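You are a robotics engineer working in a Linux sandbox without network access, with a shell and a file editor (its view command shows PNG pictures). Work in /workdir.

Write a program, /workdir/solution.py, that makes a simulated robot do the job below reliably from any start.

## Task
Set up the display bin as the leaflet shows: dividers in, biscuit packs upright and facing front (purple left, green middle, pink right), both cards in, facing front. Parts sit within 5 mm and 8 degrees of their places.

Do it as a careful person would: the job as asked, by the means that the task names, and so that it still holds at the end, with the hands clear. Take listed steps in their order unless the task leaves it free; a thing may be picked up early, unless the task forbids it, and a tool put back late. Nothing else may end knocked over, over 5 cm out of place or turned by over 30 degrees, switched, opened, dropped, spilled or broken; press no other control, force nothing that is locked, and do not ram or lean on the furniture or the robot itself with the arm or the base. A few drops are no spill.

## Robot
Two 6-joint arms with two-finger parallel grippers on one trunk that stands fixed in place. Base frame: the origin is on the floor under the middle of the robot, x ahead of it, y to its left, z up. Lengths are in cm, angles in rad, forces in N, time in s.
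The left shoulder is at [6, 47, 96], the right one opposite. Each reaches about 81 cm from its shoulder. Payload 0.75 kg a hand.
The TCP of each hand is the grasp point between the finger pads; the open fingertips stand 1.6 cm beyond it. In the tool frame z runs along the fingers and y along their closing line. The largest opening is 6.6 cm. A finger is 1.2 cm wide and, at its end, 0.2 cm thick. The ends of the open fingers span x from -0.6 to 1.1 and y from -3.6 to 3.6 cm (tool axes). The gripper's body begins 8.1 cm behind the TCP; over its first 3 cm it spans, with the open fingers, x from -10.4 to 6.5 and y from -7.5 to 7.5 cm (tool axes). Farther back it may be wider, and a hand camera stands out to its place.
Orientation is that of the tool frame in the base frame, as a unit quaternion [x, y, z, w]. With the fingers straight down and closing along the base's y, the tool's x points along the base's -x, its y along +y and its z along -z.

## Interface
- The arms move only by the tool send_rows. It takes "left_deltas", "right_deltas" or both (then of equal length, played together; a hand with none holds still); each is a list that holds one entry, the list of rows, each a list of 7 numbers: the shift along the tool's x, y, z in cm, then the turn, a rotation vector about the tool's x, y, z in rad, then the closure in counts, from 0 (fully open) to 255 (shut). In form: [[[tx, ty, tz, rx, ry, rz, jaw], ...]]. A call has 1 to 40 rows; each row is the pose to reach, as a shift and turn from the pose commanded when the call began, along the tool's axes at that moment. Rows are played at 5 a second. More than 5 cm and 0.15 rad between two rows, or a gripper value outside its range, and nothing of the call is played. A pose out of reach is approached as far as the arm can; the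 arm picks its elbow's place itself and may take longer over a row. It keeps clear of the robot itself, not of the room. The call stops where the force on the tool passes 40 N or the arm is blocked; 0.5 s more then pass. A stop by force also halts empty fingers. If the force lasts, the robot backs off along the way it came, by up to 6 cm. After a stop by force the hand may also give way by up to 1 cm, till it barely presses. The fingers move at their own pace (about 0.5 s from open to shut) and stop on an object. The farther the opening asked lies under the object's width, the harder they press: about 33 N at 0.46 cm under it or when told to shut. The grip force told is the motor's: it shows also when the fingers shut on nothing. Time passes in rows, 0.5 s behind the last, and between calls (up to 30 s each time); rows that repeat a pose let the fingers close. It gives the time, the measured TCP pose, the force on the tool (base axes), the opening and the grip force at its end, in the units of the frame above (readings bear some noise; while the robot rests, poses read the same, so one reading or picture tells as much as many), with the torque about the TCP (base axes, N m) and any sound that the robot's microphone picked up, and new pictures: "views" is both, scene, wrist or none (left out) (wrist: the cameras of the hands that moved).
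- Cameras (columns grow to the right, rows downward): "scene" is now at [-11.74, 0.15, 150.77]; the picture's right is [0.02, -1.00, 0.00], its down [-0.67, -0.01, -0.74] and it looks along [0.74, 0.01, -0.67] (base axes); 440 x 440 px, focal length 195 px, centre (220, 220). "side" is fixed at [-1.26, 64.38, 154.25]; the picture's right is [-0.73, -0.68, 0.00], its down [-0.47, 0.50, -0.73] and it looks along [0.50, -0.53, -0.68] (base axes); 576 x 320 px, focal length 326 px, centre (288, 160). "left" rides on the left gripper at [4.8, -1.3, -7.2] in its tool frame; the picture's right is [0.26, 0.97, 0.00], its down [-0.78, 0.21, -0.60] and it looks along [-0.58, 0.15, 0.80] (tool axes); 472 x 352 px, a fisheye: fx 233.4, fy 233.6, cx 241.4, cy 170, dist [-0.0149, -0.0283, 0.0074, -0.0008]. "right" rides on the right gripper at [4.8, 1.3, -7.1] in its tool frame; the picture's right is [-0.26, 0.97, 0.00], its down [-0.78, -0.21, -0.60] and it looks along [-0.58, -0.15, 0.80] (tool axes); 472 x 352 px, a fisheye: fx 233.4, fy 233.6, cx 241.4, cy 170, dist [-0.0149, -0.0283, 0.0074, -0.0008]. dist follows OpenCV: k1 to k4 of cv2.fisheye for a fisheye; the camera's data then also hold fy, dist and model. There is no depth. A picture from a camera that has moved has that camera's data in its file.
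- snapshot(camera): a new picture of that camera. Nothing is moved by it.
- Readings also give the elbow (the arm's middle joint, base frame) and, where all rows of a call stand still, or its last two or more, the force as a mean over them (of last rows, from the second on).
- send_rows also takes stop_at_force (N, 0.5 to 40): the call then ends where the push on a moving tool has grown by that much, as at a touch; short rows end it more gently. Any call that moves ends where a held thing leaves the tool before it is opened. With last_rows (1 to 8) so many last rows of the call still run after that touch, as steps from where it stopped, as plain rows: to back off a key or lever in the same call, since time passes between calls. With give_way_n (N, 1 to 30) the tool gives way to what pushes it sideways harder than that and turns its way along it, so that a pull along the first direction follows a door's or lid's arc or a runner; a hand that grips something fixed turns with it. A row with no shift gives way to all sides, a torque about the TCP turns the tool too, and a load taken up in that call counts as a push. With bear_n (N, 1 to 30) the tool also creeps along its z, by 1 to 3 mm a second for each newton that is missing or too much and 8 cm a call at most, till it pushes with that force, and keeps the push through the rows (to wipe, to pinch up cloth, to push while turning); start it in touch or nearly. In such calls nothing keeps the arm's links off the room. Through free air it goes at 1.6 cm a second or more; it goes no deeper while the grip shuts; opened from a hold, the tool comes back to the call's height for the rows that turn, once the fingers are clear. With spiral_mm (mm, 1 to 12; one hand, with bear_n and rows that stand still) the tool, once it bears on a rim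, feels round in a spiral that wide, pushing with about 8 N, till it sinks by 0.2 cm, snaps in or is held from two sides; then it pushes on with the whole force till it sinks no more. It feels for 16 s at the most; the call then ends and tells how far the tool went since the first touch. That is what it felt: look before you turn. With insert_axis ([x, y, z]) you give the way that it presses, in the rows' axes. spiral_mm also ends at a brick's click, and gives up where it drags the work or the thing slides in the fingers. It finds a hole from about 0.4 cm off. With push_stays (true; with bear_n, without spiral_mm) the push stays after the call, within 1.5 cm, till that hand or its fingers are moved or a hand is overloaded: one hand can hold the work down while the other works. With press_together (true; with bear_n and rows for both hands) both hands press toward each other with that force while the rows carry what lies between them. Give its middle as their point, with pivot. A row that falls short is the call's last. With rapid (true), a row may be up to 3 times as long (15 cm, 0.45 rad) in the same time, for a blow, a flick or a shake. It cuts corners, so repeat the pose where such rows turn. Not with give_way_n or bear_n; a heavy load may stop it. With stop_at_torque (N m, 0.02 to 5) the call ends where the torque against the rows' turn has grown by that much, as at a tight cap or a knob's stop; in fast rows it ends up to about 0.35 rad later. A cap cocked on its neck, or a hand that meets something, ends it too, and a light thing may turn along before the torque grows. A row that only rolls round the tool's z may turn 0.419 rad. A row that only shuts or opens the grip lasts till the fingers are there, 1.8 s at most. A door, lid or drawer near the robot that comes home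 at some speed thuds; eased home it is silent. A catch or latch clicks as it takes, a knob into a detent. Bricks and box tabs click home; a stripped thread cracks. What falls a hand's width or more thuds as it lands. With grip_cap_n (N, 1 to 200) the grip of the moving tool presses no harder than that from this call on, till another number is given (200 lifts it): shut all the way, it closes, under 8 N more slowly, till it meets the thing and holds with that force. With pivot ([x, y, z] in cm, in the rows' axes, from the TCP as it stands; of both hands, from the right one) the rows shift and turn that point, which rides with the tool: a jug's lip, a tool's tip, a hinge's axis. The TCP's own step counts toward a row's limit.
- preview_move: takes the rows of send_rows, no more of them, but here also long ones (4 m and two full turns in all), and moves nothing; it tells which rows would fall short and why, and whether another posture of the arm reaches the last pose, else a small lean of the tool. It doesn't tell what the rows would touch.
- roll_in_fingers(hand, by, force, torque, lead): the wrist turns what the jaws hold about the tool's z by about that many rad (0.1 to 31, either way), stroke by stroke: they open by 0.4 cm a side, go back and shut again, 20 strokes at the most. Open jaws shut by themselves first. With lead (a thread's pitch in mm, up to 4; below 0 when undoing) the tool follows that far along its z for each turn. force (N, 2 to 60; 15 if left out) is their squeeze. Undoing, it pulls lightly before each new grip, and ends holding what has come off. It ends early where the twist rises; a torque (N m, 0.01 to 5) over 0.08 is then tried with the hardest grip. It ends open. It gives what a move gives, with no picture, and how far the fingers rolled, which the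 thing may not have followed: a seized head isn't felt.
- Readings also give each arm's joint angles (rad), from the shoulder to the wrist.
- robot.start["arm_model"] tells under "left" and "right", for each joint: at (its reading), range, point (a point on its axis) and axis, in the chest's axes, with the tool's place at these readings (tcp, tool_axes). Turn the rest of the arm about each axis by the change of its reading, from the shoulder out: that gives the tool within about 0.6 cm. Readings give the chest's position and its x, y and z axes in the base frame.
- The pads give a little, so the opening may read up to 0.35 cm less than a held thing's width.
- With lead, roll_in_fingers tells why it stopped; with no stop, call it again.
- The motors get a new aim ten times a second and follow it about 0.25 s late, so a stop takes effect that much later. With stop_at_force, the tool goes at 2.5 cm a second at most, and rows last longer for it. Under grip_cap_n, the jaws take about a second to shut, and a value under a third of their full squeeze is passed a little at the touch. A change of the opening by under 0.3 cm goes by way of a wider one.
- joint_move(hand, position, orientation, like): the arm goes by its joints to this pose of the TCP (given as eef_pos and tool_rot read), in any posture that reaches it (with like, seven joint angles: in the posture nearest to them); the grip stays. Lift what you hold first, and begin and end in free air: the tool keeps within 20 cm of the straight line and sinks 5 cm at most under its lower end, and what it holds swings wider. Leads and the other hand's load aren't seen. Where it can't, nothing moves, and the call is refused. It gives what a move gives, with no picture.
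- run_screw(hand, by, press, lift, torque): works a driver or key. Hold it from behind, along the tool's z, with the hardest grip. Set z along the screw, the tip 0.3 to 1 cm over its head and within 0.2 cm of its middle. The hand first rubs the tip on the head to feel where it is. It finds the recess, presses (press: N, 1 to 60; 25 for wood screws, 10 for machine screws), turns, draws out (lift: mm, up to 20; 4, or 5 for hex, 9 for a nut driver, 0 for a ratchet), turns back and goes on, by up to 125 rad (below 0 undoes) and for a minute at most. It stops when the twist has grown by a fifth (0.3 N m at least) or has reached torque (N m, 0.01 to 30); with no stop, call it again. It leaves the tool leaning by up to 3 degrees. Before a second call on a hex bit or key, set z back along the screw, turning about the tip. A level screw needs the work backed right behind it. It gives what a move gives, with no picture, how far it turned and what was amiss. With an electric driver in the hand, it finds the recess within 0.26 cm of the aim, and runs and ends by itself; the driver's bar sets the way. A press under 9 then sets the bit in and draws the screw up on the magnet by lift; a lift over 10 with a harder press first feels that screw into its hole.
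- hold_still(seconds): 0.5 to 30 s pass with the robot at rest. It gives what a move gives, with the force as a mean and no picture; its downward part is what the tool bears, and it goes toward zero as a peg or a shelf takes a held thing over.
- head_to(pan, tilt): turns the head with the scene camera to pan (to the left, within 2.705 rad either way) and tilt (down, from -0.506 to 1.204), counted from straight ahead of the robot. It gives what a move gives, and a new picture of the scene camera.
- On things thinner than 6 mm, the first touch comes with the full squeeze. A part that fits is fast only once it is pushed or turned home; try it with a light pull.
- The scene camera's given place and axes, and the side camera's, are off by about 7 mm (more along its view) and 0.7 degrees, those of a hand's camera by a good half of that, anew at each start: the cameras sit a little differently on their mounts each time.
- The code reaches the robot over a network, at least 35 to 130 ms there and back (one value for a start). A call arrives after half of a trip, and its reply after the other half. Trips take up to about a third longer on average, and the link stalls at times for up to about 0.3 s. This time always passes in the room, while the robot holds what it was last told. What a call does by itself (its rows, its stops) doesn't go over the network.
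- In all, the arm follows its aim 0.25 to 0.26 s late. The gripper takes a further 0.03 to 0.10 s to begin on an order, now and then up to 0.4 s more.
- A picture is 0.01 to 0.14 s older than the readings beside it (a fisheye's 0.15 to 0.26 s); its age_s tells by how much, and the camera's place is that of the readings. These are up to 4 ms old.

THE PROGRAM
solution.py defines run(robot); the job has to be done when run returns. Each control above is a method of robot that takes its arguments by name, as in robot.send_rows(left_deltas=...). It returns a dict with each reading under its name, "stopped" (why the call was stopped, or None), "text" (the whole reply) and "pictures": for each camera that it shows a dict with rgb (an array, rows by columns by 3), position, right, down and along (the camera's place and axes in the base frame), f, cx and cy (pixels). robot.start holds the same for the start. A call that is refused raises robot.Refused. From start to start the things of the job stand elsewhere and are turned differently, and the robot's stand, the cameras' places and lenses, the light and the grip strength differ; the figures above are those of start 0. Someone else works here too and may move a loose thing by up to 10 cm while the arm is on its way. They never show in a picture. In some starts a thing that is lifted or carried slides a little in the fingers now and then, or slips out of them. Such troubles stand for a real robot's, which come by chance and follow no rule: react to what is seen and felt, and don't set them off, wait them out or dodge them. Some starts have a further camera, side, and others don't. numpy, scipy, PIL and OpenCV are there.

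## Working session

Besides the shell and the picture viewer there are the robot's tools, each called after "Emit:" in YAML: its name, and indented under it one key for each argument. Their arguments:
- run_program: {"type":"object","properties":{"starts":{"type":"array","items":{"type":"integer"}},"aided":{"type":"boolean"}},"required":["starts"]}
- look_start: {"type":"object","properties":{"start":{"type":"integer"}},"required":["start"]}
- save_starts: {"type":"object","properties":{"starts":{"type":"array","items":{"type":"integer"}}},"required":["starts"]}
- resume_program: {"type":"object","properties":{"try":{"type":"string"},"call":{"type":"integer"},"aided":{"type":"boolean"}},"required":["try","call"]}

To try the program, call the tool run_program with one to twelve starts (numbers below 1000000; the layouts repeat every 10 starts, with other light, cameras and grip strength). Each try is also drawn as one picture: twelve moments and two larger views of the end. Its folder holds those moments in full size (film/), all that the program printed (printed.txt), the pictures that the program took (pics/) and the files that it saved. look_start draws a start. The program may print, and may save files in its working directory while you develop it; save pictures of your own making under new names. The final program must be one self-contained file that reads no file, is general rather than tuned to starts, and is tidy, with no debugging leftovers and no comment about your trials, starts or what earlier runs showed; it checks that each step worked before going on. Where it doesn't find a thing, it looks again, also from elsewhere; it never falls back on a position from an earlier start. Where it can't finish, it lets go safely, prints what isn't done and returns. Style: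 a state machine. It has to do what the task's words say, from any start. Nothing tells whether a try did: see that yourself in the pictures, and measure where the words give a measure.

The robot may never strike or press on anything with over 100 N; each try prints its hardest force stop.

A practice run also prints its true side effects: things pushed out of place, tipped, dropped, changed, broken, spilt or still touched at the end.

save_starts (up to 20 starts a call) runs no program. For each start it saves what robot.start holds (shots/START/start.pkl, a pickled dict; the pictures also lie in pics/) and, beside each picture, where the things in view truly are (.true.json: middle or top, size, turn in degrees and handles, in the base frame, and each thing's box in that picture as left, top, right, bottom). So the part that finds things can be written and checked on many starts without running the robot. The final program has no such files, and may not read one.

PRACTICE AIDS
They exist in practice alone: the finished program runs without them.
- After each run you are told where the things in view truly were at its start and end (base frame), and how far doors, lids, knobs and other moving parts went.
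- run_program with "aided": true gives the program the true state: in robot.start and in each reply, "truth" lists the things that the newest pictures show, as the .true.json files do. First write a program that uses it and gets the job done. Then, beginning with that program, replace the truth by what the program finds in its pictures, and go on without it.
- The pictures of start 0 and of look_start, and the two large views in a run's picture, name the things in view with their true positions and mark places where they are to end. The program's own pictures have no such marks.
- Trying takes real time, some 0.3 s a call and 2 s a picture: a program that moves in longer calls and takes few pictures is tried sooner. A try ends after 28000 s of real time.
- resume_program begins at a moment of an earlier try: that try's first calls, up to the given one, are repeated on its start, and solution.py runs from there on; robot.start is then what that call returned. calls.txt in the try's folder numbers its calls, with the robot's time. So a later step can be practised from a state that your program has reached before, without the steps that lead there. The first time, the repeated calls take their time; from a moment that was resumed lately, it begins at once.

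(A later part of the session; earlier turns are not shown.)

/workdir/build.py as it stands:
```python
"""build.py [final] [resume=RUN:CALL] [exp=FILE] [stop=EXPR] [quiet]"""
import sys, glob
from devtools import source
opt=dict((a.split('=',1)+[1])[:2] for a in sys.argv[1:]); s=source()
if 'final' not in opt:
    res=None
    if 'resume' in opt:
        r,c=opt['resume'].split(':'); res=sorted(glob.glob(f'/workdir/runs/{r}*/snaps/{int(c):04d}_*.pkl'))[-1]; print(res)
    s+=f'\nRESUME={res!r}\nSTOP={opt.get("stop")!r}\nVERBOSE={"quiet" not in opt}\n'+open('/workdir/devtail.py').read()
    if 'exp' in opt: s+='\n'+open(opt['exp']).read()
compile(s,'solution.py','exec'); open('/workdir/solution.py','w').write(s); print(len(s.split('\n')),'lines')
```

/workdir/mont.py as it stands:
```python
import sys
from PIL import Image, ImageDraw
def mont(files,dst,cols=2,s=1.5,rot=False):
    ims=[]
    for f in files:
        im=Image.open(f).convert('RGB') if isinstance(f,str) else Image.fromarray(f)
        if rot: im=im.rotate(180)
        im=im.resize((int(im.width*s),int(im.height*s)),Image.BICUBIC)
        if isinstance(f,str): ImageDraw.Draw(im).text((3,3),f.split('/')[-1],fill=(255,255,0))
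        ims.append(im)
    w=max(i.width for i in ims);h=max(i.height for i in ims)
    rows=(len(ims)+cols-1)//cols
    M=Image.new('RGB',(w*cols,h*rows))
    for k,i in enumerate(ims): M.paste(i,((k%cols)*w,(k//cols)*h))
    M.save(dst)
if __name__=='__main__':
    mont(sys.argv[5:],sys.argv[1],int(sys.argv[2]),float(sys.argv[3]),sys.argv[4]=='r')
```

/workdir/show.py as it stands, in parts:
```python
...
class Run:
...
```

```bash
        screens = self.screens(view.arm) + solids_of([self.bin])
        return (np.linalg.norm(line) < 40 and unit(line)[2] > 0.6 and sample(view.free, view.pixels(corners)).min() > 0.99
                and not screens.hide(corners, view.eye).any())

    def sight_packs(self, view):
        cm, degrees = self.calibration.doubt(view)
        taken, held = solids_of([self.bin, self.rack]), solids_of([self.left.held, self.right.held])
        sightings = []
        for guess in [pack.pose for pack in self.packs] + spot_packs(view, self.table + 1.03):
            line = view.eye - guess[:3, 3]
            if (unit(line)[2] < 0.45 or taken.clearance(guess[None, :3, 3]) < 1.5
                    or (taken + held).hide(guess[None, :3, 3], view.eye)[0]
                    or any(apart(guess, fit.pose)[0] < 4 for _, fit in sightings)):
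                continue
            off = cm + np.linalg.norm(line) * np.radians(degrees) * 0.7
            sigma = spread([1 + off, 1 + off, off], [degrees + 1, degrees + 1, 8])
            fit = Fit(print_shape, [view], guess, sigma, (np.clip(150 / np.linalg.norm(line), 4, 9), 4, 3))
            flavour = fit.score > 0.65 and fit.count > 15 and flavour_at(view, fit.pose)
            if not flavour:
                continue
            fit = Fit(SHAPES[flavour], [view], fit.pose, sigma, (3, 2.5))
            if fit.score < 0.72 or fit.count < 35:
                continue
            near = [pack for pack in self.packs if pack.kind == flavour and apart(pack.pose, fit.pose)[0] < 5]
            if not near:
                near = [Thing(flavour, fit.pose)]
                self.packs += near
            if all(near[0] is not thing for thing, _ in sightings):
                sightings.append((near[0], fit))
        return sightings

    def sight_bin(self, view):
        still = self.bin in self.calibration.marks
        guesses = [self.bin.pose] if self.bin else spot_bin(view, self.table)[:1]
        if not guesses or np.linalg.norm(guesses[0][:3, 3] - view.eye) > 40:
            return None
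        cm, degrees = self.calibration.doubt(view)
        sigma = spread([1.0, 1.0, cm + 0.2], [degrees + 0.2, degrees + 0.2, 4])
        starts = [(0, 0, 0)] if still else grid([-3.2, -1.6, 0, 1.6, 3.2], [-1.2, 1.2], [-3, 3])
        screens = self.screens(view.arm)
        fit = max((Fit(bin_shape, [view], guesses[0] @ flat(x, y, 0, angle), sigma, (10, 7, 5, 3, 2.5), screens)
                   for x, y, angle in starts), key=lambda fit: fit.hits)
        least = 40 if self.placed else 60 if still else 110
        return fit if fit.score > 0.55 and fit.hits > least else None

    def follow_bin(self):
        for place, thing in self.placed.items():
            thing.pose = self.bin.pose @ place.seat

    def sight_rack(self, views):
        """Fits the rack, and then each plate that is still in it, to pictures. Returns whether it showed."""
        left = list(self.stock if self.rack else range(len(STOCK)))
        shape = group_shape([("rack", np.eye(4))] + [(STOCK[index], groove(index)) for index in left])
        guesses = [self.rack.pose] if self.rack else [guess for view in views for guess in spot_rack(view, self.table)]
        sigma = spread([2, 2, 0.2], [0.7, 0.7, 10])
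        fits = [Fit(shape, views, guess @ flat(x, 0, 0, angle), sigma, (14, 10, 7, 5, 4, 4))
                for guess in guesses[:2] for x, angle in grid([-3, -1.5, 0, 1.5, 3], [-10, 0, 10])]
        fit = max(fits, key=lambda fit: fit.hits, default=None)
        if fit is None or fit.score < 0.33 or fit.hits < 30:
            return False
        self.rack = self.rack or Thing("rack", fit.pose)
        self.rack.pose = flat(*fit.pose[:2, 3], self.table, heading(fit.pose))
        self.stock = {index: Thing(STOCK[index], self.rack.pose @ groove(index)) for index in left}
        for plate in self.stock.values():
            fit = self.refit(plate, views, spread([0.7, 0.07, 0.15], [3, 1, 0.5]), (10, 7, 4, 3))
            plate.pose = fit.pose if fit.score > 0.4 else plate.pose
        return True

    def refit(self, thing, views, sigma, reaches):
        screens = self.screens(views[0].arm, [thing]) + (RIBS.at(self.bin.pose) if self.bin else Solids())
        return Fit(thing.shape, views, thing.pose, sigma, reaches, screens)


E
cat > src/g_work.py <<'E'
# ---------------------------------------------------------------- grips and pushes

TIP = np.array([0.3, 0, 1.62])
FINE_FINGERS = fingers(0.0, finger_skin(0.1))
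PACK_SQUEEZE, PLATE_SQUEEZE = 8.0, 25.0
PLATE_OPENING = 2.0
# The pose of a pack as it passes from one hand to the other.
MEETING = shift(29, 0, 90) @ turn("y", 30) @ UPRIGHT
# Where the middle of the bin is within reach of both arms.
WORKING_X = 42.7


def side_grip(sign, tilt, offset):
    """The tool in the frame of a lying pack that it grips by the top and bottom edges, at its left or right end."""
    depth = (0.75 - 0.45 * abs(np.sin(np.radians(tilt)))) / np.cos(np.radians(tilt))
    return turn("z", 90 - 90 * sign) @ shift(-offset) @ turn("y", 180 - tilt) @ shift(-TIP[0], 0, depth - TIP[2])


def top_grip(sign, tilt, along, height):
    """The tool in the frame of an upright part that it pinches from above, leaning to the part's left or right."""
    c, s = np.cos(np.radians(tilt)), np.sin(np.radians(tilt))
    x, z = np.array([-sign * c, -s, 0]), np.array([sign * s, -c, 0])
    return frame(np.stack([x, np.cross(z, x), z], 1), [-sign * along, height, 0]) @ shift(*-TIP)


def passing_grips(arm):
    """Grips on a lying pack that leave its top edge free for the other hand."""
    return [side_grip(arm.sign, tilt, 2.0) for tilt in (20, 12, 28)]


def taking_grip(arm):
    return top_grip(arm.sign, 33, 0.3, 1.0)


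SHIFTING_GRIPS = [side_grip(sign, tilt, offset) for tilt, offset in ((10, 0.5), (0, 0), (20, 1.5), (30, 2), (40, 2.3))
                  for sign in (1, -1)]


def plate_grips(kind):
    length, height, _ = PLATES[kind][0]
    return [top_grip(sign, tilt, along, height - 1.8) for tilt in (15, 22, 29, 35)
            for along in (0, 0.2 * length, 0.4 * length) for sign in (1, -1)]


def leeway(arm, pose, opening, clutter):
    """How many cm there are to spare, in reach and in room, when the hand comes down to a pose."""
    return min(arm.reserve(pose), arm.reserve(raised(pose, 7)), clutter.clearance(carry(pose, HAND_SKIN)) - 0.5,
               2 * clutter.clearance(carry(pose, fingers(opening))) + 0.4)


def box_faces(half, top):
    """The upright faces of a box: the middle of the top edge, the way inward and the half length to push on."""
    return [(np.array([-x * half[0], -y * half[1], top]), np.array([x, y, 0]), abs(y * half[0] + x * half[1]) - 0.9)
            for x, y in ((1, 0), (-1, 0), (0, 1), (0, -1))]


def pusher(arm, point, inward, depth):
    """The pose at which the shut fingers reach below a point on a top edge and touch there, or None."""
    x, y, _ = point - arm.shoulder
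    for tilt in range(12, 56):
        lean = turn("z", np.degrees(np.arctan2(y, x))) @ turn("y", 180 - tilt)
        tips = carry(lean, FINE_FINGERS)
        top = tips[:, 2].min() + min(depth, 1.7 * np.tan(np.radians(78 - tilt)))
        low = tips[tips[:, 2] < top]
        lead = low[low @ inward > (low @ inward).max() - 0.05].mean(0)
        pose = shift(*(point - [lead[0], lead[1], top])) @ lean
        if arm.reserve(pose) > 0:
            return pose
    return None


def strokes(pose, faces, radius):
    """The pushes on a thing's faces, each as the point pushed, the way inward and the poses that the thing passes.

    The thing turns by the push's lever over the square of the radius at which it rests on the table.
    """
    for (middle, inward, half), part, angle, cm in itertools.product(faces, np.linspace(-1, 1, 7), (-20, 0, 20), (1.5, 3, 6)):
        point, way = middle + part * half * np.cross([0, 0, 1], inward), carry(turn("z", angle), inward)
        count = int(cm / 0.7)
        half_turn = turn("z", np.degrees(np.cross(point, way)[2] / radius ** 2) * cm / count / 2)
        step = half_turn @ shift(*way * cm / count) @ half_turn
        yield point, inward, list(itertools.accumulate([step] * count, np.matmul, initial=pose))


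def plan_push(arm, pose, faces, radius, depth, cost, clutter):
    """The hand's path for the push that lowers the cost of a thing's pose most, and the poses of the thing."""
    options = [(cost(poses[-1]) + 0.03 * len(poses), point, inward, poses) for point, inward, poses in strokes(pose, faces, radius)]
    now = cost(pose)
    for after, point, inward, poses in sorted(options, key=lambda option: option[0]):
        if after > now - 0.1:
            break
        path = []
        for at in [pose @ shift(*-0.5 * inward), *poses]:
            hand = pusher(arm, carry(at, point), at[:3, :3] @ inward, depth)
            if hand is None or clutter.clearance(carry(hand, np.r_[HAND_SKIN, fingers(0)])) < 0:
                break
            path.append(hand)
        else:
            return path, poses
    raise Trouble("no push helps")


# ---------------------------------------------------------------- the hands' work


class Work:
    """What the hands do. Every step is checked, and raises Trouble where it did not work."""

    def __init__(self, room):
        self.room = room

    def hold(self, arm, thing):
        thing.grasp, arm.held = inv(arm.pose) @ thing.pose, thing

    def check_hold(self, arm, width):
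        if abs(arm.width - width) > (0.5 if width > 1 else 0.2):
            raise Trouble(f"the {arm.side} fingers stand at {arm.width:.2f} cm, not at {width:.2f}")

    def lower(self, arm, pose, step=0.8):
        arm.line(pose, step)
        if arm.pose[2, 3] > pose[2, 3] + 0.5:
            raise Trouble(f"the {arm.side} hand met something on its way down")

    def measure_grasp(self, arm, view, sigma):
        """Finds how the held thing lies in the hand. Returns how far its corners were from where they were thought."""
        thing = arm.held
        thing.pose = arm.pose @ thing.grasp
        fit = self.room.refit(thing, [view], sigma, (14, 9, 6, 4, 3))
        if fit.score < 0.55 or fit.hits < 12:
            raise Trouble(f"the {thing.kind} part does not show in the {arm.side} hand")
        moved = np.linalg.norm(carry(fit.pose, thing.skin) - carry(thing.pose, thing.skin), axis=1).max()
        thing.pose = fit.pose
        self.hold(arm, thing)
        return moved

    # ------------------------------------------------------------ packs

    def pick_pack(self, arm, pack, grip):
        room = self.room
        arm.opening = WIDEST
        planned = pack.pose
        room.go(arm, raised(pack.pose @ grip, 6))
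        if pack not in room.observe(room.look(arm)):
            room.forget(pack)
            raise Trouble("a pack is not where it was")
        if apart(planned, pack.pose)[0] > 1.0 or apart(planned, pack.pose)[1] > 10:
            raise Trouble("a pack has moved")
        goal = pack.pose @ grip
        room.calibration.release(pack)
        arm.line(raised(goal, 2.4))
        arm.settle(raised(goal, 2.4), 0.15)
        self.lower(arm, goal)
        arm.grip(0, PACK_SQUEEZE)
        self.check_hold(arm, 2 * PACK[1])
        room.forget(pack)
        self.hold(arm, pack)
        arm.line(raised(goal, 6))
        self.check_hold(arm, 2 * PACK[1])

    def free_spot(self, arm, pack, keep_clear):
        """A pose on the table for the held pack, from which it is easily picked again."""
        room = self.room
        clutter, options = room.clutter(), []
        for x, y, degrees in grid(np.arange(25, 58, 2), np.arange(2, 52, 2) * arm.sign, np.arange(-180, 180, 30)):
            spot = flat(x, y, room.table + pack.rest, degrees)
            if min(arm.reserve(spot @ inv(pack.grasp)), arm.reserve(spot @ passing_grips(arm)[0])) > 2.0:
                rim = carry(spot, grid([-3.8, 0, 3.8], [-4, -2, 0, 2, 4], [0]))
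                room_left = min(clutter.clearance(rim), keep_clear.clearance(rim) + 1.5)
                if room_left > 0.8:
                    options.append((0.03 * apart(spot, pack.pose)[0] - min(room_left, 2.5), spot))
        for _, spot in sorted(options, key=lambda option: option[0]):
            if min(leeway(arm, spot @ grip, WIDEST, clutter) for grip in (inv(pack.grasp), passing_grips(arm)[0])) > 0.5:
                return spot
        raise Trouble("there is no free spot on the table")

    def put_down(self, arm, spot):
        room, pack = self.room, arm.held
        room.go(arm, raised(spot @ inv(pack.grasp), 5))
        self.check_hold(arm, 2 * PACK[1])
        goal = spot @ inv(pack.grasp)
        arm.line(raised(goal, 0.15), 0.8)
        arm.grip(WIDEST)
        arm.held, pack.pose, pack.credit = None, spot, 1
        room.packs.append(pack)
        arm.line(raised(goal, 6))
        room.observe(room.look(arm))

    def hand_over(self, giver, taker):
        room, pack = self.room, giver.held
        room.go(giver, MEETING @ inv(pack.grasp))
        self.check_hold(giver, 2 * PACK[1])
        self.measure_grasp(giver, room.look(giver), spread(0.5, 5))
        goal = pack.pose @ taking_grip(taker)
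        taker.opening = 3.8
        room.go(taker, goal @ shift(z=-6))
        taker.line(goal, 1.0)
        taker.grip(0, PACK_SQUEEZE)
        self.check_hold(taker, 2 * PACK[2])
        self.hold(taker, pack)
        giver.held = None
        giver.grip(WIDEST)
        giver.line(giver.pose @ shift(z=-5))
        self.measure_grasp(taker, room.look(giver), spread(0.5, 5))

    def push(self, arm, path):
        """Comes down beside a thing with shut fingers, pushes it along the path and rises again."""
        arm.opening = 0.0
        self.room.go(arm, raised(path[0], 5))
        arm.line(raised(path[0], 2))
        self.lower(arm, path[0], 0.6)
        for pose in path[1:]:
            pass
        joints = [arm.joints_for(pose, 0.06) for pose in path[1:]]
        if any(q is None for q in joints) or not arm.follow(joints):
            raise Trouble("the push was cut short")
        arm.line(raised(path[-2], 5))

    # ------------------------------------------------------------ plates

    def pick_plate(self, arm, index, grip):
        room = self.room
        plate = room.stock[index]
        goal = plate.pose @ grip
        arm.opening = PLATE_OPENING
        room.go(arm, raised(goal, 7))
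        arm.line(raised(goal, 2.6))
        arm.settle(raised(goal, 2.6), 0.15)
        room.look(arm)
        self.lower(arm, goal)
        arm.grip(0, PLATE_SQUEEZE)
        self.check_hold(arm, 0.25)
        del room.stock[index]
        plate.pose = arm.pose @ inv(grip)
        self.hold(arm, plate)
        arm.line(raised(goal, 2.2), 0.5)
        arm.line(raised(goal, 9))
        self.check_hold(arm, 0.25)

    # ------------------------------------------------------------ the bin

    def insert(self, arm, place):
        """Sets the held thing into its place, while the other hand's camera watches."""
        room, thing, watcher = self.room, arm.held, self.room.other(arm)
        width, (length, height, _) = arm.width, BOXES[thing.kind][1]
        in_plane = spread([0.8, 0.8, 0.12], [0.7, 0.7, 8])

        def goal(cm):
            return raised(room.bin.pose @ place.seat @ inv(thing.grasp), cm)

        hover = place.entry + 0.6
        room.go(arm, goal(max(hover + 2, 9 - place.seat[2, 3] + height)))
        arm.line(goal(hover))
        self.check_hold(arm, width)
        target = raised(room.bin.pose @ place.seat, hover / 2)[:3, 3]
        view = room.look_at(watcher, target, (-0.8, 0.4 * watcher.sign, 0.7), 21)
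        for _ in range(4):
            room.observe(view)
            self.measure_grasp(arm, view, in_plane)
            foot = carry(thing.grasp, [[-length, -height, 0], [length, -height, 0]])
            if arm.miss(goal(hover), foot) < 0.2:
                break
            arm.line(goal(hover))
            arm.settle(goal(hover), 0.1, foot)
            view = room.look(watcher)
        else:
            raise Trouble(f"the {place.name} does not come to rest over its place")
        self.lower(arm, goal(place.entry - 1.0), 0.5)
        self.lower(arm, goal(0.3 if thing.kind in FLAVOURS else 0), 0.6)
        view = room.look(watcher)
        room.observe(view)
        self.measure_grasp(arm, view, in_plane)
        arm.grip(arm.width + 0.6)
        arm.held, room.placed[place] = None, thing
        room.follow_bin()
        arm.line(raised(arm.pose, 6), 1.0)
        view = room.look(watcher)
        room.observe(view)
        fit = room.refit(thing, [view], spread(0.3, 4), (8, 5, 3))
        print("placed", place.name, "%.2f/%d" % (fit.score, fit.count), (to_six(inv(thing.pose) @ fit.pose) * [10, 10, 10, 57, 57, 57]).round(1))

    def look_at_bin(self, arm):
        room = self.room
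        for toward in ((-0.6, 0.4, 1), (-0.2, 0.8, 1), (-1, 0.6, 0.8)):
            view = room.look_at(arm, carry(room.bin.pose, [-3, 3 * arm.sign, 2]), np.multiply(toward, [1, arm.sign, 1]), 22)
            if room.bin in room.observe(view):
                return
        raise Trouble("the bin does not show")

    def pull_bin(self, goal):
        """Draws the empty bin nearer by one of its ribs."""
        room = self.room
        arm = room.nearer(room.bin.pose)
        grip = shift(-1.5 * PITCH) @ UPRIGHT @ top_grip(arm.sign, 30, 0, 1.6)
        arm.opening = PLATE_OPENING
        room.go(arm, raised(room.bin.pose @ grip, 7))
        if room.bin not in room.observe(room.look(arm)):
            raise Trouble("the bin is not where it was")
        arm.line(raised(room.bin.pose @ grip, 2.5))
        self.lower(arm, room.bin.pose @ grip)
        arm.grip(0, 20)
        self.check_hold(arm, 1.1)
        room.calibration.release(room.bin)
        arm.haul(goal @ grip)
        room.bin.pose = shift(*(arm.pose - room.bin.pose @ grip)[:2, 3]) @ room.bin.pose
        arm.line(arm.pose)
        arm.grip(PLATE_OPENING)
        arm.line(raised(arm.pose, 7))
        self.look_at_bin(arm)

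    def push_bin(self, home):
        """Pushes the bin back with the tips of the open fingers at the foot of its front."""
        room = self.room
        arm = room.nearer(home)
        watcher = room.other(arm)
        touch = shift(-10.7, 0, 0.8) @ turn("y", 180 - 30) @ shift(0.15, 0, -TIP[2])
        self.look_at_bin(watcher)
        arm.opening = WIDEST
        room.go(arm, raised(room.bin.pose @ shift(-1.5) @ touch, 6))
        self.lower(arm, room.bin.pose @ shift(-1.0) @ touch)
        arm.line(room.bin.pose @ touch, 0.4)
        for short in (2.0, 0.6, 0.0, 0.0):
            if (inv(room.bin.pose) @ home)[0, 3] > short + 0.15:
                move = home @ shift(-short) @ inv(room.bin.pose)
                room.calibration.release(room.bin)
                arm.haul(move @ arm.pose)
                room.bin.pose = move @ room.bin.pose
                room.follow_bin()
                self.look_at_bin(watcher)
        arm.line(shift(-2) @ arm.pose)
        arm.line(raised(arm.pose, 7))

    def look_at_rack(self):
        room = self.room
        arm = room.nearer(room.rack.pose)
        for toward in ((-0.7, -0.3, 1), (-0.7, 0.3, 1), (-1, 0, 0.6)):
            view = room.look_at(arm, carry(room.rack.pose, [0, 0, 3]), toward, 24)
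            room.observe(view)
            if room.sight_rack([view]):
                return
        raise Trouble("the rack does not show")


E
cat > src/h_job.py <<'E'
# ---------------------------------------------------------------- the job


def lane(pose, low, high, margin):
    """An upright box around the given corners of a thing's frame."""
    return Solids.box([low[0] - margin, low[1] - margin, -5], [high[0] + margin, high[1] + margin, 20]).at(pose)


class Job:
    """The state machine. Each state is a method that returns the name of the next state."""

    def __init__(self, robot):
        self.room = Room(robot)
        self.work = Work(self.room)
        self.state, self.troubles = "calibrate", 0
        self.bin_home = self.rack_home = self.pack = None

    def step(self):
        try:
            self.state = getattr(self, self.state)()
        except (Trouble, self.room.robot.Refused) as trouble:
            print(f"{self.state}: {trouble}")
            self.troubles += 1
            self.state = "recover" if self.troubles < 40 else None

    @property
    def place(self):
        return next((place for place in PLACES if place not in self.room.placed), None)

    @property
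    def bin_goal(self):
        return flat(WORKING_X, self.room.bin.pose[1, 3], self.room.table, heading(self.room.bin.pose))

    def lanes(self):
        """Where no pack is to be put down."""
        room = self.room
        solids = lane(self.bin_goal, [-10.7, -13.3], [30, 13.3], 3.5) + lane(shift(29), [-6, -6], [6, 6], 3)
        if len(room.stock) == len(STOCK):
            solids = solids + lane(shift(y=room.rack.pose[1, 3]), [50, -9], [90, 9], 3)
        return solids

    def in_the_way(self, solids):
        packs = [pack for pack in self.room.packs if solids.clearance(carry(pack.pose, pack.skin)) < 0]
        return min(packs, key=lambda pack: pack.pose[0, 3], default=None)

    def ease(self, arm, pose, grips, clutter):
        """The grip that leaves most to spare, the earlier ones being preferred, and how much that is."""
        spare = [min(leeway(arm, pose @ grip, WIDEST, clutter), 1.0) - 0.02 * i for i, grip in enumerate(grips)]
        return max(spare), grips[np.argmax(spare)]

    def plate_choices(self, arm, index):
        """The grips on a plate in the rack that also serve at its place in the bin."""
        kind = STOCK[index]
        places = [place for place in PLACES if place.kind == kind]
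        place = places[STOCK[:index].count(kind)] if kind != self.place.kind else self.place
        seat = self.bin_goal @ place.seat
        return [grip for grip in plate_grips(kind) if min(arm.reserve(raised(seat @ grip, cm)) for cm in (0, 9)) > 0.7]

    # ------------------------------------------------------------ states

    def calibrate(self):
        room = self.room
        for arm in room.arms:
            room.park(arm)
        for arm in room.arms:
            views = []
            room.travel(arm, posture(arm, SURVEY[0]))
            for opening in (1.2, 3.0, 4.8, WIDEST):
                arm.grip(opening)
                views.append(room.look(arm))
            if not calibrate_mount(arm, views):
                raise Trouble(f"the {arm.side} camera does not show the fingers")
        return "survey"

    def survey(self):
        room = self.room
        for arm in room.arms:
            views = []
            for joints in SURVEY:
                room.travel(arm, posture(arm, joints))
                views.append(room.look(arm))
                room.observe(views[-1])
            if room.bin:
                for x, y, toward in ((-3, 3, (-0.7, 0.2, 1)), (0, 6, (0.1, 0.8, 1)), (0, 0, (-0.4, 0.4, 1))):
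                    room.observe(room.look_at(arm, carry(room.bin.pose, [x, y * arm.sign, 2]), np.multiply(toward, [1, arm.sign, 1]), 22))
            for view in views:
                view.refresh()
            showing = [view for view in views if spot_rack(view, room.table)]
            if showing and not room.rack and room.sight_rack(showing[:3]):
                self.work.look_at_rack()
            room.park(arm)
        return "choose"

    def choose(self):
        room, place = self.room, self.place
        if not room.bin or not room.rack:
            return "survey"
        if place is None:
            return "return_bin" if self.bin_home is not None else "return_rack" if self.rack_home is not None else "finish"
        if not room.placed and room.bin.pose[0, 3] > WORKING_X + 0.8:
            self.pack = self.in_the_way(lane(self.bin_goal, [-10.7, -13.3], [0, 13.3], 2.0))
            return "shift_pack" if self.pack else "pull_bin"
        return "take_pack" if place.kind in FLAVOURS else "take_plate"

    def pull_bin(self):
        if self.bin_home is None:
            self.bin_home = self.room.bin.pose
        self.work.pull_bin(self.bin_goal)
        return "choose"

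    def rack_cost(self, arm):
        """Gives, for a pose of the rack, by how much its plates are out of reach."""
        choices = {index: self.plate_choices(arm, index) for index in self.room.stock}
        return lambda pose: max(1.0 - min(1.0, max(arm.reserve(pose @ groove(index) @ grip) for grip in grips))
                                for index, grips in choices.items())

    def take_plate(self):
        room = self.room
        arm = room.nearer(room.rack.pose)
        self.work.look_at_rack()
        if self.rack_cost(arm)(room.rack.pose) > 0.6:
            return "pull_rack"
        index = min(index for index, plate in room.stock.items() if plate.kind == self.place.kind)
        plate = room.stock[index]
        grips = [grip for grip in self.plate_choices(arm, index) if arm.reserve(plate.pose @ grip) > 0.2]
        if not grips:
            return "pull_rack"
        self.work.pick_plate(arm, index, grips[0])
        return "insert"

    def pull_rack(self):
        room = self.room
        arm, start, reach = room.nearer(room.rack.pose), room.rack.pose, self.rack_cost(room.nearer(room.rack.pose))
        if self.rack_home is None:
            self.rack_home = start
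        plate = max(room.stock.values(), key=lambda plate: plate.kind == "divider")
        length, height, thickness = PLATES[plate.kind][0]
        back = (carry(inv(start) @ plate.pose, [0, height, -thickness]), np.array([-1, 0, 0]), 0.6 * length)
        fixed = room.clutter([room.rack, *room.stock.values(), *room.packs])

        def cost(pose):
            rim = carry(pose, grid([-6, -2, 2, 6], [-9, 9], [1]))
            return (reach(pose) + 0.04 * abs(wrap(heading(pose) - heading(self.rack_home)))
                    + 0.15 * abs(pose[1, 3] - self.rack_home[1, 3]) + max(0, 1.5 - fixed.clearance(rim)))

        path, poses = plan_push(arm, start, [back], 8.0, 1.8, cost, fixed)
        self.pack = self.in_the_way(sum((lane(pose, [-6.1, -6], [6.1, 6], 1.5) + lane(pose, [-2, -9], [5, 9], 1)
                                         for pose in poses[2:]), Solids()))
        if self.pack:
            return "shift_pack"
        self.work.push(arm, path)
        room.rack.pose = poses[-2]
        for index, plate in room.stock.items():
            plate.pose = room.rack.pose @ groove(index)
        return "choose"

    def take_pack(self):
        room, place = self.room, self.place
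        options = []
        for pack in room.packs:
            if pack.kind == place.kind:
                giver = room.nearer(pack.pose)
                taker = room.other(giver)
                seat = room.bin.pose @ place.seat @ taking_grip(taker)
                reach = min(taker.reserve(seat), taker.reserve(raised(seat, 9)))
                spare, grip = self.ease(giver, pack.pose, passing_grips(giver), room.clutter([pack]))
                options.append((min(reach, 0.3), -taker.sign * (seat[1, 3] < 0) if False else reach, spare, pack, grip))
        if not options:
            return "survey"
        _, reach, spare, self.pack, grip = max(options, key=lambda option: option[:3])
        if reach < 0:
            raise Trouble("no hand reaches the place")
        if spare < 0:
            return "shift_pack"
        self.work.pick_pack(room.nearer(self.pack.pose), self.pack, grip)
        return "hand_over"

    def shift_pack(self):
        room, pack = self.room, self.pack
        arm = room.nearer(pack.pose)
        spare, grip = self.ease(arm, pack.pose, SHIFTING_GRIPS, room.clutter([pack]))
        if spare < -0.1:
            return "push_pack"
        self.work.pick_pack(arm, pack, grip)
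        self.work.put_down(arm, self.work.free_spot(arm, pack, self.lanes()))
        return "choose"

    def push_pack(self):
        room, pack = self.room, self.pack
        arm, clutter = room.nearer(pack.pose), room.clutter([pack])
        grips = passing_grips(arm) + SHIFTING_GRIPS

        def cost(pose):
            return -self.ease(arm, pose, grips, clutter)[0] + 2 * max(0, -clutter.clearance(carry(pose, pack.skin)))

        path, poses = plan_push(arm, pack.pose, box_faces(PACK, PACK[2]), 4.5, 0.8, cost, clutter)
        room.calibration.release(pack)
        self.work.push(arm, path)
        print("expect", poses[-1][:2, 3], heading(poses[-1]), "from", pack.pose[:2, 3], heading(pack.pose))
        pack.pose, pack.credit = poses[-1], 1
        room.observe(room.look_at(arm, pack.pose[:3, 3], (-0.7, 0.1 * arm.sign, 1), 20))
        print("found", [(p.pose[:2, 3], heading(p.pose)) for p in room.packs if p.kind == pack.kind and apart(p.pose, pack.pose)[0] < 8])
        return "choose"

    def hand_over(self):
        giver = next(arm for arm in self.room.arms if arm.held)
        self.work.hand_over(giver, self.room.other(giver))
        return "insert"

    def insert(self):
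        arm = next(arm for arm in self.room.arms if arm.held)
        self.work.insert(arm, self.place)
        for arm in (arm, self.room.other(arm)):
            self.room.park(arm)
        return "choose"

    def return_bin(self):
        self.work.push_bin(self.bin_home)
        self.bin_home = None
        return "choose"

    def return_rack(self):
        room, home = self.room, self.rack_home
        self.work.look_at_rack()

        def cost(pose):
            return apart(pose, home)[0] + 0.15 * apart(pose, home)[1]

        if cost(room.rack.pose) < 2.0:
            self.rack_home = None
            return "choose"
        arm = room.nearer(room.rack.pose)
        path, poses = plan_push(arm, room.rack.pose, box_faces(RACK, RACK[2]), 8.0, 1.0, cost, room.clutter([room.rack]))
        self.work.push(arm, path)
        room.rack.pose = poses[-2]
        return "choose"

    def recover(self):
        return None

    def finish(self):
        for arm in self.room.arms:
            self.room.park(arm)
        return None


def run(robot):
    job = Job(robot)
    while job.state:
        job.step()
E
python - <<'E'
import re
s=open('/workdir/devtail.py').read()
s=s.replace('''        if isinstance(o, View): return "none"
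''','''        if isinstance(o, View): return "none"
        if isinstance(o, Place): return PLACES.index(o)
''').replace('''return robot if p == "robot" else None if p == "none" else globals()[p]''','''return robot if p == "robot" else None if p == "none" else PLACES[p] if isinstance(p, int) else globals()[p]''')
open('/workdir/devtail.py','w').write(s)
s=open('/workdir/show.py').read()
s=s.replace("None if p=='none' else g[p]","None if p=='none' else g['PLACES'][p] if isinstance(p,int) else g[p]")
open('/workdir/show.py','w').write(s)
E
cat > exp_c.py <<'E'
def err(arm, pose):
    d = to_six(inv(pose) @ arm.pose); return "err %s mm %s deg F %s" % ((10 * (arm.pose - pose)[:3, 3]).round(1), np.degrees(d[3:]).round(1), arm.robot.last.get(arm.side + "_wrist_force"))
def experiment(old):
    room = old.room; job = Job.__new__(Job); job.__dict__.update(room=room, work=Work(room), state="choose", troubles=0, bin_home=None, rack_home=None, pack=None)
    near = lambda x, y: min(room.packs, key=lambda p: np.hypot(*(p.pose[:2, 3] - [x, y])))
    arm = room.left
    for p, t, d in (((-10, 0, 2), (-.5, .2, 1), 14), ((-10, 4.5, 2), (0, 1, .7), 12), ((-10, 4.5, 2), (-.3, 1, .8), 13), ((-10, 0, 2), (-1, .3, .6), 15), ((-10, 3, 2), (0, .3, 1), 14)):
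        try: view = room.look_at(arm, carry(room.bin.pose, p), t, d)
        except Trouble as e: print(e); continue
        print(view.number, [t.kind for t in room.observe(view)], room.bin.pose[:2, 3], heading(room.bin.pose)); LOG["notes"].append((view.number, inv(room.bin.pose) @ view.pose))
    # heights of a pack
    pack = near(43, 47); arm.opening = 0
    room.go(arm, raised(pack.pose @ turn("y", 180), 6))
    for x, y in ((0, 0), (2.2, 0), (3.2, 0), (0, 2.5), (-3.2, 2.3)):
        G = pack.pose @ shift(x, y, 0.4) @ turn("y", 180) @ shift(*-TIP)
        arm.line(raised(G, 2)); arm.line(G, 0.4); print("probe", x, y, "tip height %.2f" % (carry(arm.pose, TIP)[2] - room.table), err(arm, G)); arm.line(raised(G, 2))
    arm.line(raised(G, 6))
    for i in range(6):
        job.pack = near(77, 39)
        spare, grip = job.ease(arm, job.pack.pose, SHIFTING_GRIPS, room.clutter([job.pack])); print("spare", spare, job.pack.pose[:2, 3], heading(job.pack.pose))
        if spare > -0.1: break
        job.push_pack()
    job.shift_pack()
    pack = near(43, 32); job.work.pick_pack(arm, pack, passing_grips(arm)[0])
    print("hard", arm.grip(0, 33))
    room.go(arm, shift(33, 5, 92) @ UPRIGHT @ inv(pack.grasp)); room.look_at(room.right, pack.pose[:3, 3], (1, -1, 0.8), 16)
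    room.park(room.right)
    job.work.put_down(arm, job.work.free_spot(arm, pack, job.lanes()))
E
python build.py resume=010_start0:92 exp=exp_c.py && timeout 600 python fake.py | tail -30
```

```text
/workdir/runs/010_start0/snaps/0092_None.pkl
1957 lines
the left camera finds no place to look from
95 [] [51.95 -0.58] -0.30490757858789336
the left camera finds no place to look from
probe 0 0 tip height 1.43 err [ 0. -0.  0.] mm [-0. -0.  0.] deg F [-0.1, 0.6, 0.1]
probe 2.2 0 tip height 1.43 err [ 0. -0.  0.] mm [-0. -0.  0.] deg F [-0.1, 0.6, 0.1]
probe 3.2 0 tip height 1.43 err [ 0. -0.  0.] mm [ 0. -0.  0.] deg F [-0.1, 0.6, 0.1]
probe 0 2.5 tip height 1.43 err [ 0. -0.  0.] mm [-0. -0.  0.] deg F [-0.1, 0.6, 0.1]
probe -3.2 2.3 tip height 1.43 err [0. 0. 0.] mm [-0. -0.  0.] deg F [-0.1, 0.6, 0.1]
spare -12.545881195099525 [77.66 38.16] -92.7207813937209
expect [78.09 32.4 ] -38.75135230894548 from [77.66 38.16] -92.7207813937209
found []
spare 0.88 [64.02 31.05] -56.173737347390734
Traceback (most recent call last):
  File "/workdir/solution.py", line 1915, in run
    experiment(job)
    ~~~~~~~~~~^^^^^
  File "/workdir/solution.py", line 1951, in experiment
    job.shift_pack()
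    ~~~~~~~~~~~~~~^^
  File "/workdir/solution.py", line 1753, in shift_pack
    self.work.pick_pack(arm, pack, grip)
    ~~~~~~~~~~~~~~~~~~~^^^^^^^^^^^^^^^^^
  File "/workdir/solution.py", line 1372, in pick_pack
    raise Trouble("a pack is not where it was")
solution.Trouble: a pack is not where it was
table 74.18 offsets [array([ 0.9, -0.3, -0. , -4.7, -1. ,  2.2]), array([ 0.1, -0.1,  0.2, -1.6,  0.1,  0.3])]
bin [51.95 -0.58] -0.3
rack [ 73.67 -36.03] -0.7
13 packs: pi 64.8 19.6 -105 c2; pu 41.8 21.4 -100 c2; pu 54.4 19.5 -110 c2; gr 52.5 31.1 -95 c2; gr 52.8 47.8 -94 c2; pi 43.4 47.0 -92 c2; pi 43.2 31.6 -92 c2; pi 55.6 -22.5 -72 c2; pi 41.6 -20.3 -71 c2; gr 48.3 -48.0 -102 c2; gr 46.6 -33.3 -99 c2; pu 59.4 -44.7 -117 c2; pu 33.3 -33.7 -134 c2
calls 124 pictures 3 robot time 50.399999999999984 real 11 cpu 11
```

```bash
cd /workdir; sed -i 's/((-10, 0, 2), (-.5, .2, 1), 14), ((-10, 4.5, 2), (0, 1, .7), 12), ((-10, 4.5, 2), (-.3, 1, .8), 13), ((-10, 0, 2), (-1, .3, .6), 15), ((-10, 3, 2), (0, .3, 1), 14)/((-10, 0, 3), (-.5, .2, 1), 16), ((-10, 4.5, 3), (0, 1, .9), 17), ((-10, 4.5, 3), (-.3, 1, .8), 17), ((-10, 0, 3), (-1, .3, .6), 16), ((-10, 3, 3), (0, .3, 1), 16)/' exp_c.py; python build.py resume=010_start0:92 exp=exp_c.py && timeout 600 python fake.py | head -6
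```

```text
/workdir/runs/010_start0/snaps/0092_None.pkl
1957 lines
95 [] [51.95 -0.58] -0.30490757858789336
99 [] [51.95 -0.58] -0.30490757858789336
102 [] [51.95 -0.58] -0.30490757858789336
105 [] [51.95 -0.58] -0.30490757858789336
108 [] [51.95 -0.58] -0.30490757858789336
probe 0 0 tip height 1.43 err [ 0. -0.  0.] mm [-0. -0.  0.] deg F [-0.1, 0.6, 0.1]
```

Emit:
resume_program:
  try: "010_start0"
  call: 92

```text
start 0: the program ran to its end; ended at 325 s after 89 calls; force stops 0; side effects: none; picture: runs/017_start0/film.png
truly, at the start (base frame, cm): bin divider middle [72.4, -35.4, 77.6], turned -90.0 degrees; bin divider middle [75.4, -35.4, 77.6], turned -90.0 degrees; price ticket middle [69.2, -35.5, 77.0], turned -90.0 degrees; header card middle [78.4, -35.4, 78.2], turned -90.0 degrees; blueberry biscuit pack middle [59.7, -44.3, 75.0], turned -117.0 degrees; blueberry biscuit pack middle [41.5, 21.9, 75.0], turned -100.0 degrees; blueberry biscuit pack middle [63.7, 31.8, 75.0], turned -56.0 degrees; blueberry biscuit pack middle [33.4, -33.4, 75.0], turned -134.0 degrees; blueberry biscuit pack middle [54.2, 20.1, 75.0], turned -110.0 degrees; matcha biscuit pack middle [46.8, -32.9, 75.0], turned -99.0 degrees; matcha biscuit pack middle [52.2, 31.8, 75.0], turned -94.0 degrees; matcha biscuit pack middle [48.6, -47.6, 75.0], turned -101.0 degrees; matcha biscuit pack middle [52.5, 48.5, 75.0], turned -94.0 degrees; matcha biscuit pack middle [77.4, 39.0, 75.0], turned -92.0 degrees; strawberry biscuit pack middle [42.9, 32.2, 75.0], turned -93.0 degrees; strawberry biscuit pack middle [41.6, -19.9, 75.0], turned -70.0 degrees
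truly, at the end (base frame, cm): bin divider middle [72.4, -35.4, 77.6], turned -90.0 degrees; bin divider middle [75.4, -35.4, 77.6], turned -90.0 degrees; price ticket middle [69.2, -35.5, 77.0], turned -90.0 degrees; header card middle [78.4, -35.4, 78.2], turned -90.0 degrees; blueberry biscuit pack middle [59.7, -44.3, 75.0], turned -117.0 degrees; blueberry biscuit pack middle [41.5, 21.9, 75.0], turned -100.0 degrees; blueberry biscuit pack middle [63.7, 31.8, 75.0], turned -56.0 degrees; blueberry biscuit pack middle [33.4, -33.4, 75.0], turned -134.0 degrees; blueberry biscuit pack middle [54.2, 20.1, 75.0], turned -110.0 degrees; matcha biscuit pack middle [46.8, -32.9, 75.0], turned -99.0 degrees; matcha biscuit pack middle [52.2, 31.8, 75.0], turned -94.0 degrees; matcha biscuit pack middle [48.6, -47.6, 75.0], turned -101.0 degrees; matcha biscuit pack middle [52.5, 48.5, 75.0], turned -94.0 degrees; matcha biscuit pack middle [32.9, 38.3, 75.0], turned 59.0 degrees; strawberry biscuit pack middle [30.7, 22.6, 75.0], turned 179.0 degrees; strawberry biscuit pack middle [41.6, -19.9, 75.0], turned -70.0 degrees
95 ['purple', 'bin'] [51.95 -0.58] -0.30296525157054854
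99 ['bin'] [51.97 -0.58] -0.32791408173785147
102 ['bin'] [51.98 -0.59] -0.34406903981512654
105 ['bin'] [51.99 -0.6 ] -0.3507920053812884
108 ['bin'] [51.99 -0.61] -0.33670238287604415
probe 0 0 tip height 2.03 err [ 1.2 -0.7  6. ] mm [-0.5 -0.1 -0.2] deg F [-6.0, -0.4, 20.1]
probe 2.2 0 tip height 2.04 err [ 1.4 -0.5  6.1] mm [-0.3  0.1 -0.4] deg F [-3.8, 0.5, 16.8]
probe 3.2 0 tip height 1.60 err [ 0.1 -3.9  1.7] mm [-0.3  0.   0.1] deg F [-0.2, -0.8, 4.9]
probe 0 2.5 tip height 1.56 err [ 0.3 -0.1  1.3] mm [-0.1  0.   0.1] deg F [0.9, 0.4, 2.5]
probe -3.2 2.3 tip height 1.58 err [0.1 0.8 1.5] mm [-0.3  0.1 -0.3] deg F [0.9, -0.8, 1.9]
spare -12.54900323682432 [77.67 38.2 ] -92.69153645239123
expect [78.11 32.43] -38.72210736761581 from [77.67 38.2 ] -92.69153645239123
found [(array([78.36, 37.9 ]), -55.632632766326)]
spare -7.539060003614353 [78.36 37.9 ] -55.632632766326
expect [79.75 35.27] -28.647918223938298 from [78.36 37.9 ] -55.632632766326
found [(array([78.4 , 38.84]), 6.052686682135329)]
spare 0.029135132135027636 [78.4  38.84] 6.052686682135329
hard 5.7
table 74.21 offsets [array([ 0.9, -0.4,  0. , -4.7, -1. ,  2.3]), array([ 0.1, -0.1,  0.2, -1.6,  0.1,  0.3])]
bin [51.99 -0.63] -0.4
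rack [ 73.67 -36.03] -0.7
15 packs: pi 64.8 19.6 -105 c2; pu 64.0 31.0 -56 c2; pu 41.8 21.4 -100 c2; pu 54.4 19.5 -110 c2; gr 52.5 31.1 -94 c2; gr 52.9 47.8 -94 c2; pi 43.5 46.9 -92 c2; pi 55.6 -22.5 -72 c2; pi 41.6 -20.4 -71 c2; gr 48.3 -48.0 -102 c2; gr 46.6 -33.4 -99 c2; pu 59.4 -44.8 -117 c2; pu 33.3 -33.8 -134 c2; gr 33.4 37.8 59 c2; pi 30.9 22.0 179 c2
calls 181 pictures 12 robot time 325.4 real 94 cpu 13
```

```bash
cd /workdir; python show.py 017_start0 a 4 1 93-200 raw; python - <<'E'
from show import *
r=Run('017_start0')
for n,c in r.calls.items():
    if 108<n<170 and c[1]=='send_rows': print(n,len(list(c[2].values())[0][0]),np.round(c[3]['left_eef_pos'],2),c[3]['left_wrist_force'],c[3]['left_width'],c[3]['left_gripper_force'])
E
```

```text
[95, 99, 102, 105, 108, 133, 141, 144, 156, 160, 172, 181]
109 21 [43.05 47.6  81.13] [3.8, 0.2, -2.6] 0.0 23.4
110 2 [43.06 47.19 79.16] [0.8, 0.4, 1.1] 0.0 23.2
111 6 [43.12 47.16 77.71] [-6.0, -0.4, 20.1] 0.0 23.5
112 2 [43.12 47.18 79.11] [-0.3, 0.4, -2.4] 0.0 23.2
113 2 [43.12 45.02 79.22] [0.6, 0.3, -2.8] 0.0 23.6
114 6 [43.1  45.01 77.71] [-3.8, 0.5, 16.8] 0.0 23.3
115 2 [43.07 45.01 79.22] [0.3, 0.0, -3.1] 0.0 23.4
116 1 [43.04 44.05 79.25] [-0.1, 0.4, -1.4] 0.0 22.8
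117 6 [42.95 43.67 77.26] [-0.2, -0.8, 4.9] 0.0 22.8
118 2 [43.07 43.97 79.2 ] [0.3, -1.1, -1.4] 0.0 23.1
119 3 [45.62 47.18 79.16] [-3.3, 0.3, 0.5] 0.0 23.5
120 6 [45.53 47.16 77.24] [0.9, 0.4, 2.5] 0.0 23.3
121 2 [45.51 47.23 79.06] [0.3, -0.1, -2.8] 0.0 22.7
122 3 [45.44 50.49 79.27] [0.6, 1.0, -2.9] 0.0 23.2
123 6 [45.38 50.42 77.28] [0.9, -0.8, 1.9] 0.0 23.5
124 2 [45.38 50.45 79.24] [0.2, 1.1, -3.0] 0.0 23.1
125 3 [45.38 50.49 83.14] [-0.2, -0.6, -2.6] 0.0 23.6
126 18 [75.92 43.04 82.04] [-6.9, 1.4, 2.0] 0.0 23.2
127 2 [75.88 42.97 78.9 ] [-0.7, 0.3, 1.2] 0.0 23.8
128 4 [75.99 42.87 76.89] [-8.7, 0.6, 0.7] 0.0 23.2
129 10 [72.5  33.87 76.86] [9.5, -2.1, -1.9] 0.0 23.6
130 4 [72.59 35.03 82.01] [1.7, -1.0, -2.7] 0.0 23.2
131 12 [71.84 36.18 84.31] [7.0, -0.5, -1.8] 6.59 0.0
134 12 [73.18 40.97 82.  ] [-9.4, 1.8, -0.2] 0.0 24.7
135 2 [73.09 40.94 78.69] [0.0, 0.6, 1.6] 0.0 24.8
136 4 [73.09 40.92 76.94] [1.5, -0.6, 2.2] 0.0 25.5
137 5 [73.87 35.6  76.36] [2.6, -0.5, 1.9] 0.0 25.2
138 4 [73.73 36.88 82.03] [3.2, -1.2, -2.5] 0.0 25.0
139 15 [72.58 38.77 83.65] [8.9, 0.1, -1.7] 6.59 0.2
142 14 [75.46 38.4  82.12] [-5.2, 1.0, 1.2] 6.59 0.1
145 3 [75.52 38.33 78.62] [-3.6, 0.0, 1.0] 6.59 0.0
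146 1 [75.52 38.32 78.53] [-7.0, 1.8, 1.8] 6.59 0.0
147 3 [75.52 38.28 76.25] [-5.0, 1.0, 1.6] 6.59 0.1
148 1 [75.6  38.22 76.25] [-3.7, 0.7, 2.1] 5.74 8.5
149 5 [75.27 38.37 81.78] [1.9, -0.1, -3.7] 5.74 8.9
150 40 [33.64 36.81 84.  ] [-0.3, -0.7, 0.9] 5.74 8.2
151 4 [32.82 35.43 81.94] [-0.6, -1.3, 2.0] 5.74 8.6
152 7 [32.84 35.26 77.05] [-2.1, 1.4, 2.2] 5.74 9.2
153 1 [32.88 35.15 76.95] [-1.0, -0.2, 1.0] 6.59 0.0
154 4 [32.78 35.48 82.98] [1.4, -0.6, -3.2] 6.59 0.0
157 24 [37.49 33.81 83.69] [-0.3, 0.0, -1.6] 6.59 0.0
158 16 [42.61 34.26 81.86] [-3.2, 0.9, 0.5] 6.59 0.1
161 3 [42.32 34.22 78.19] [0.5, -0.6, 1.3] 6.59 0.1
162 1 [42.4  34.08 78.2 ] [-2.5, 1.0, 2.3] 6.59 0.0
163 3 [42.43 33.95 75.92] [-1.9, 0.8, 1.1] 6.59 0.1
164 1 [42.52 33.89 75.91] [-1.8, 0.4, 1.5] 5.74 8.2
165 5 [42.37 34.12 81.64] [-1.1, -0.7, -1.7] 5.74 8.4
166 1 [42.38 34.1  81.76] [0.1, -1.1, -2.9] 5.7 31.8
167 40 [30.51  5.23 96.14] [1.1, -1.6, 1.6] 5.7 31.7
168 2 [30.41  5.35 92.69] [-0.1, 0.3, 0.4] 5.7 32.2
169 24 [30.42  5.38 92.63] [-0.4, 0.4, 0.8] 5.7 32.0
```

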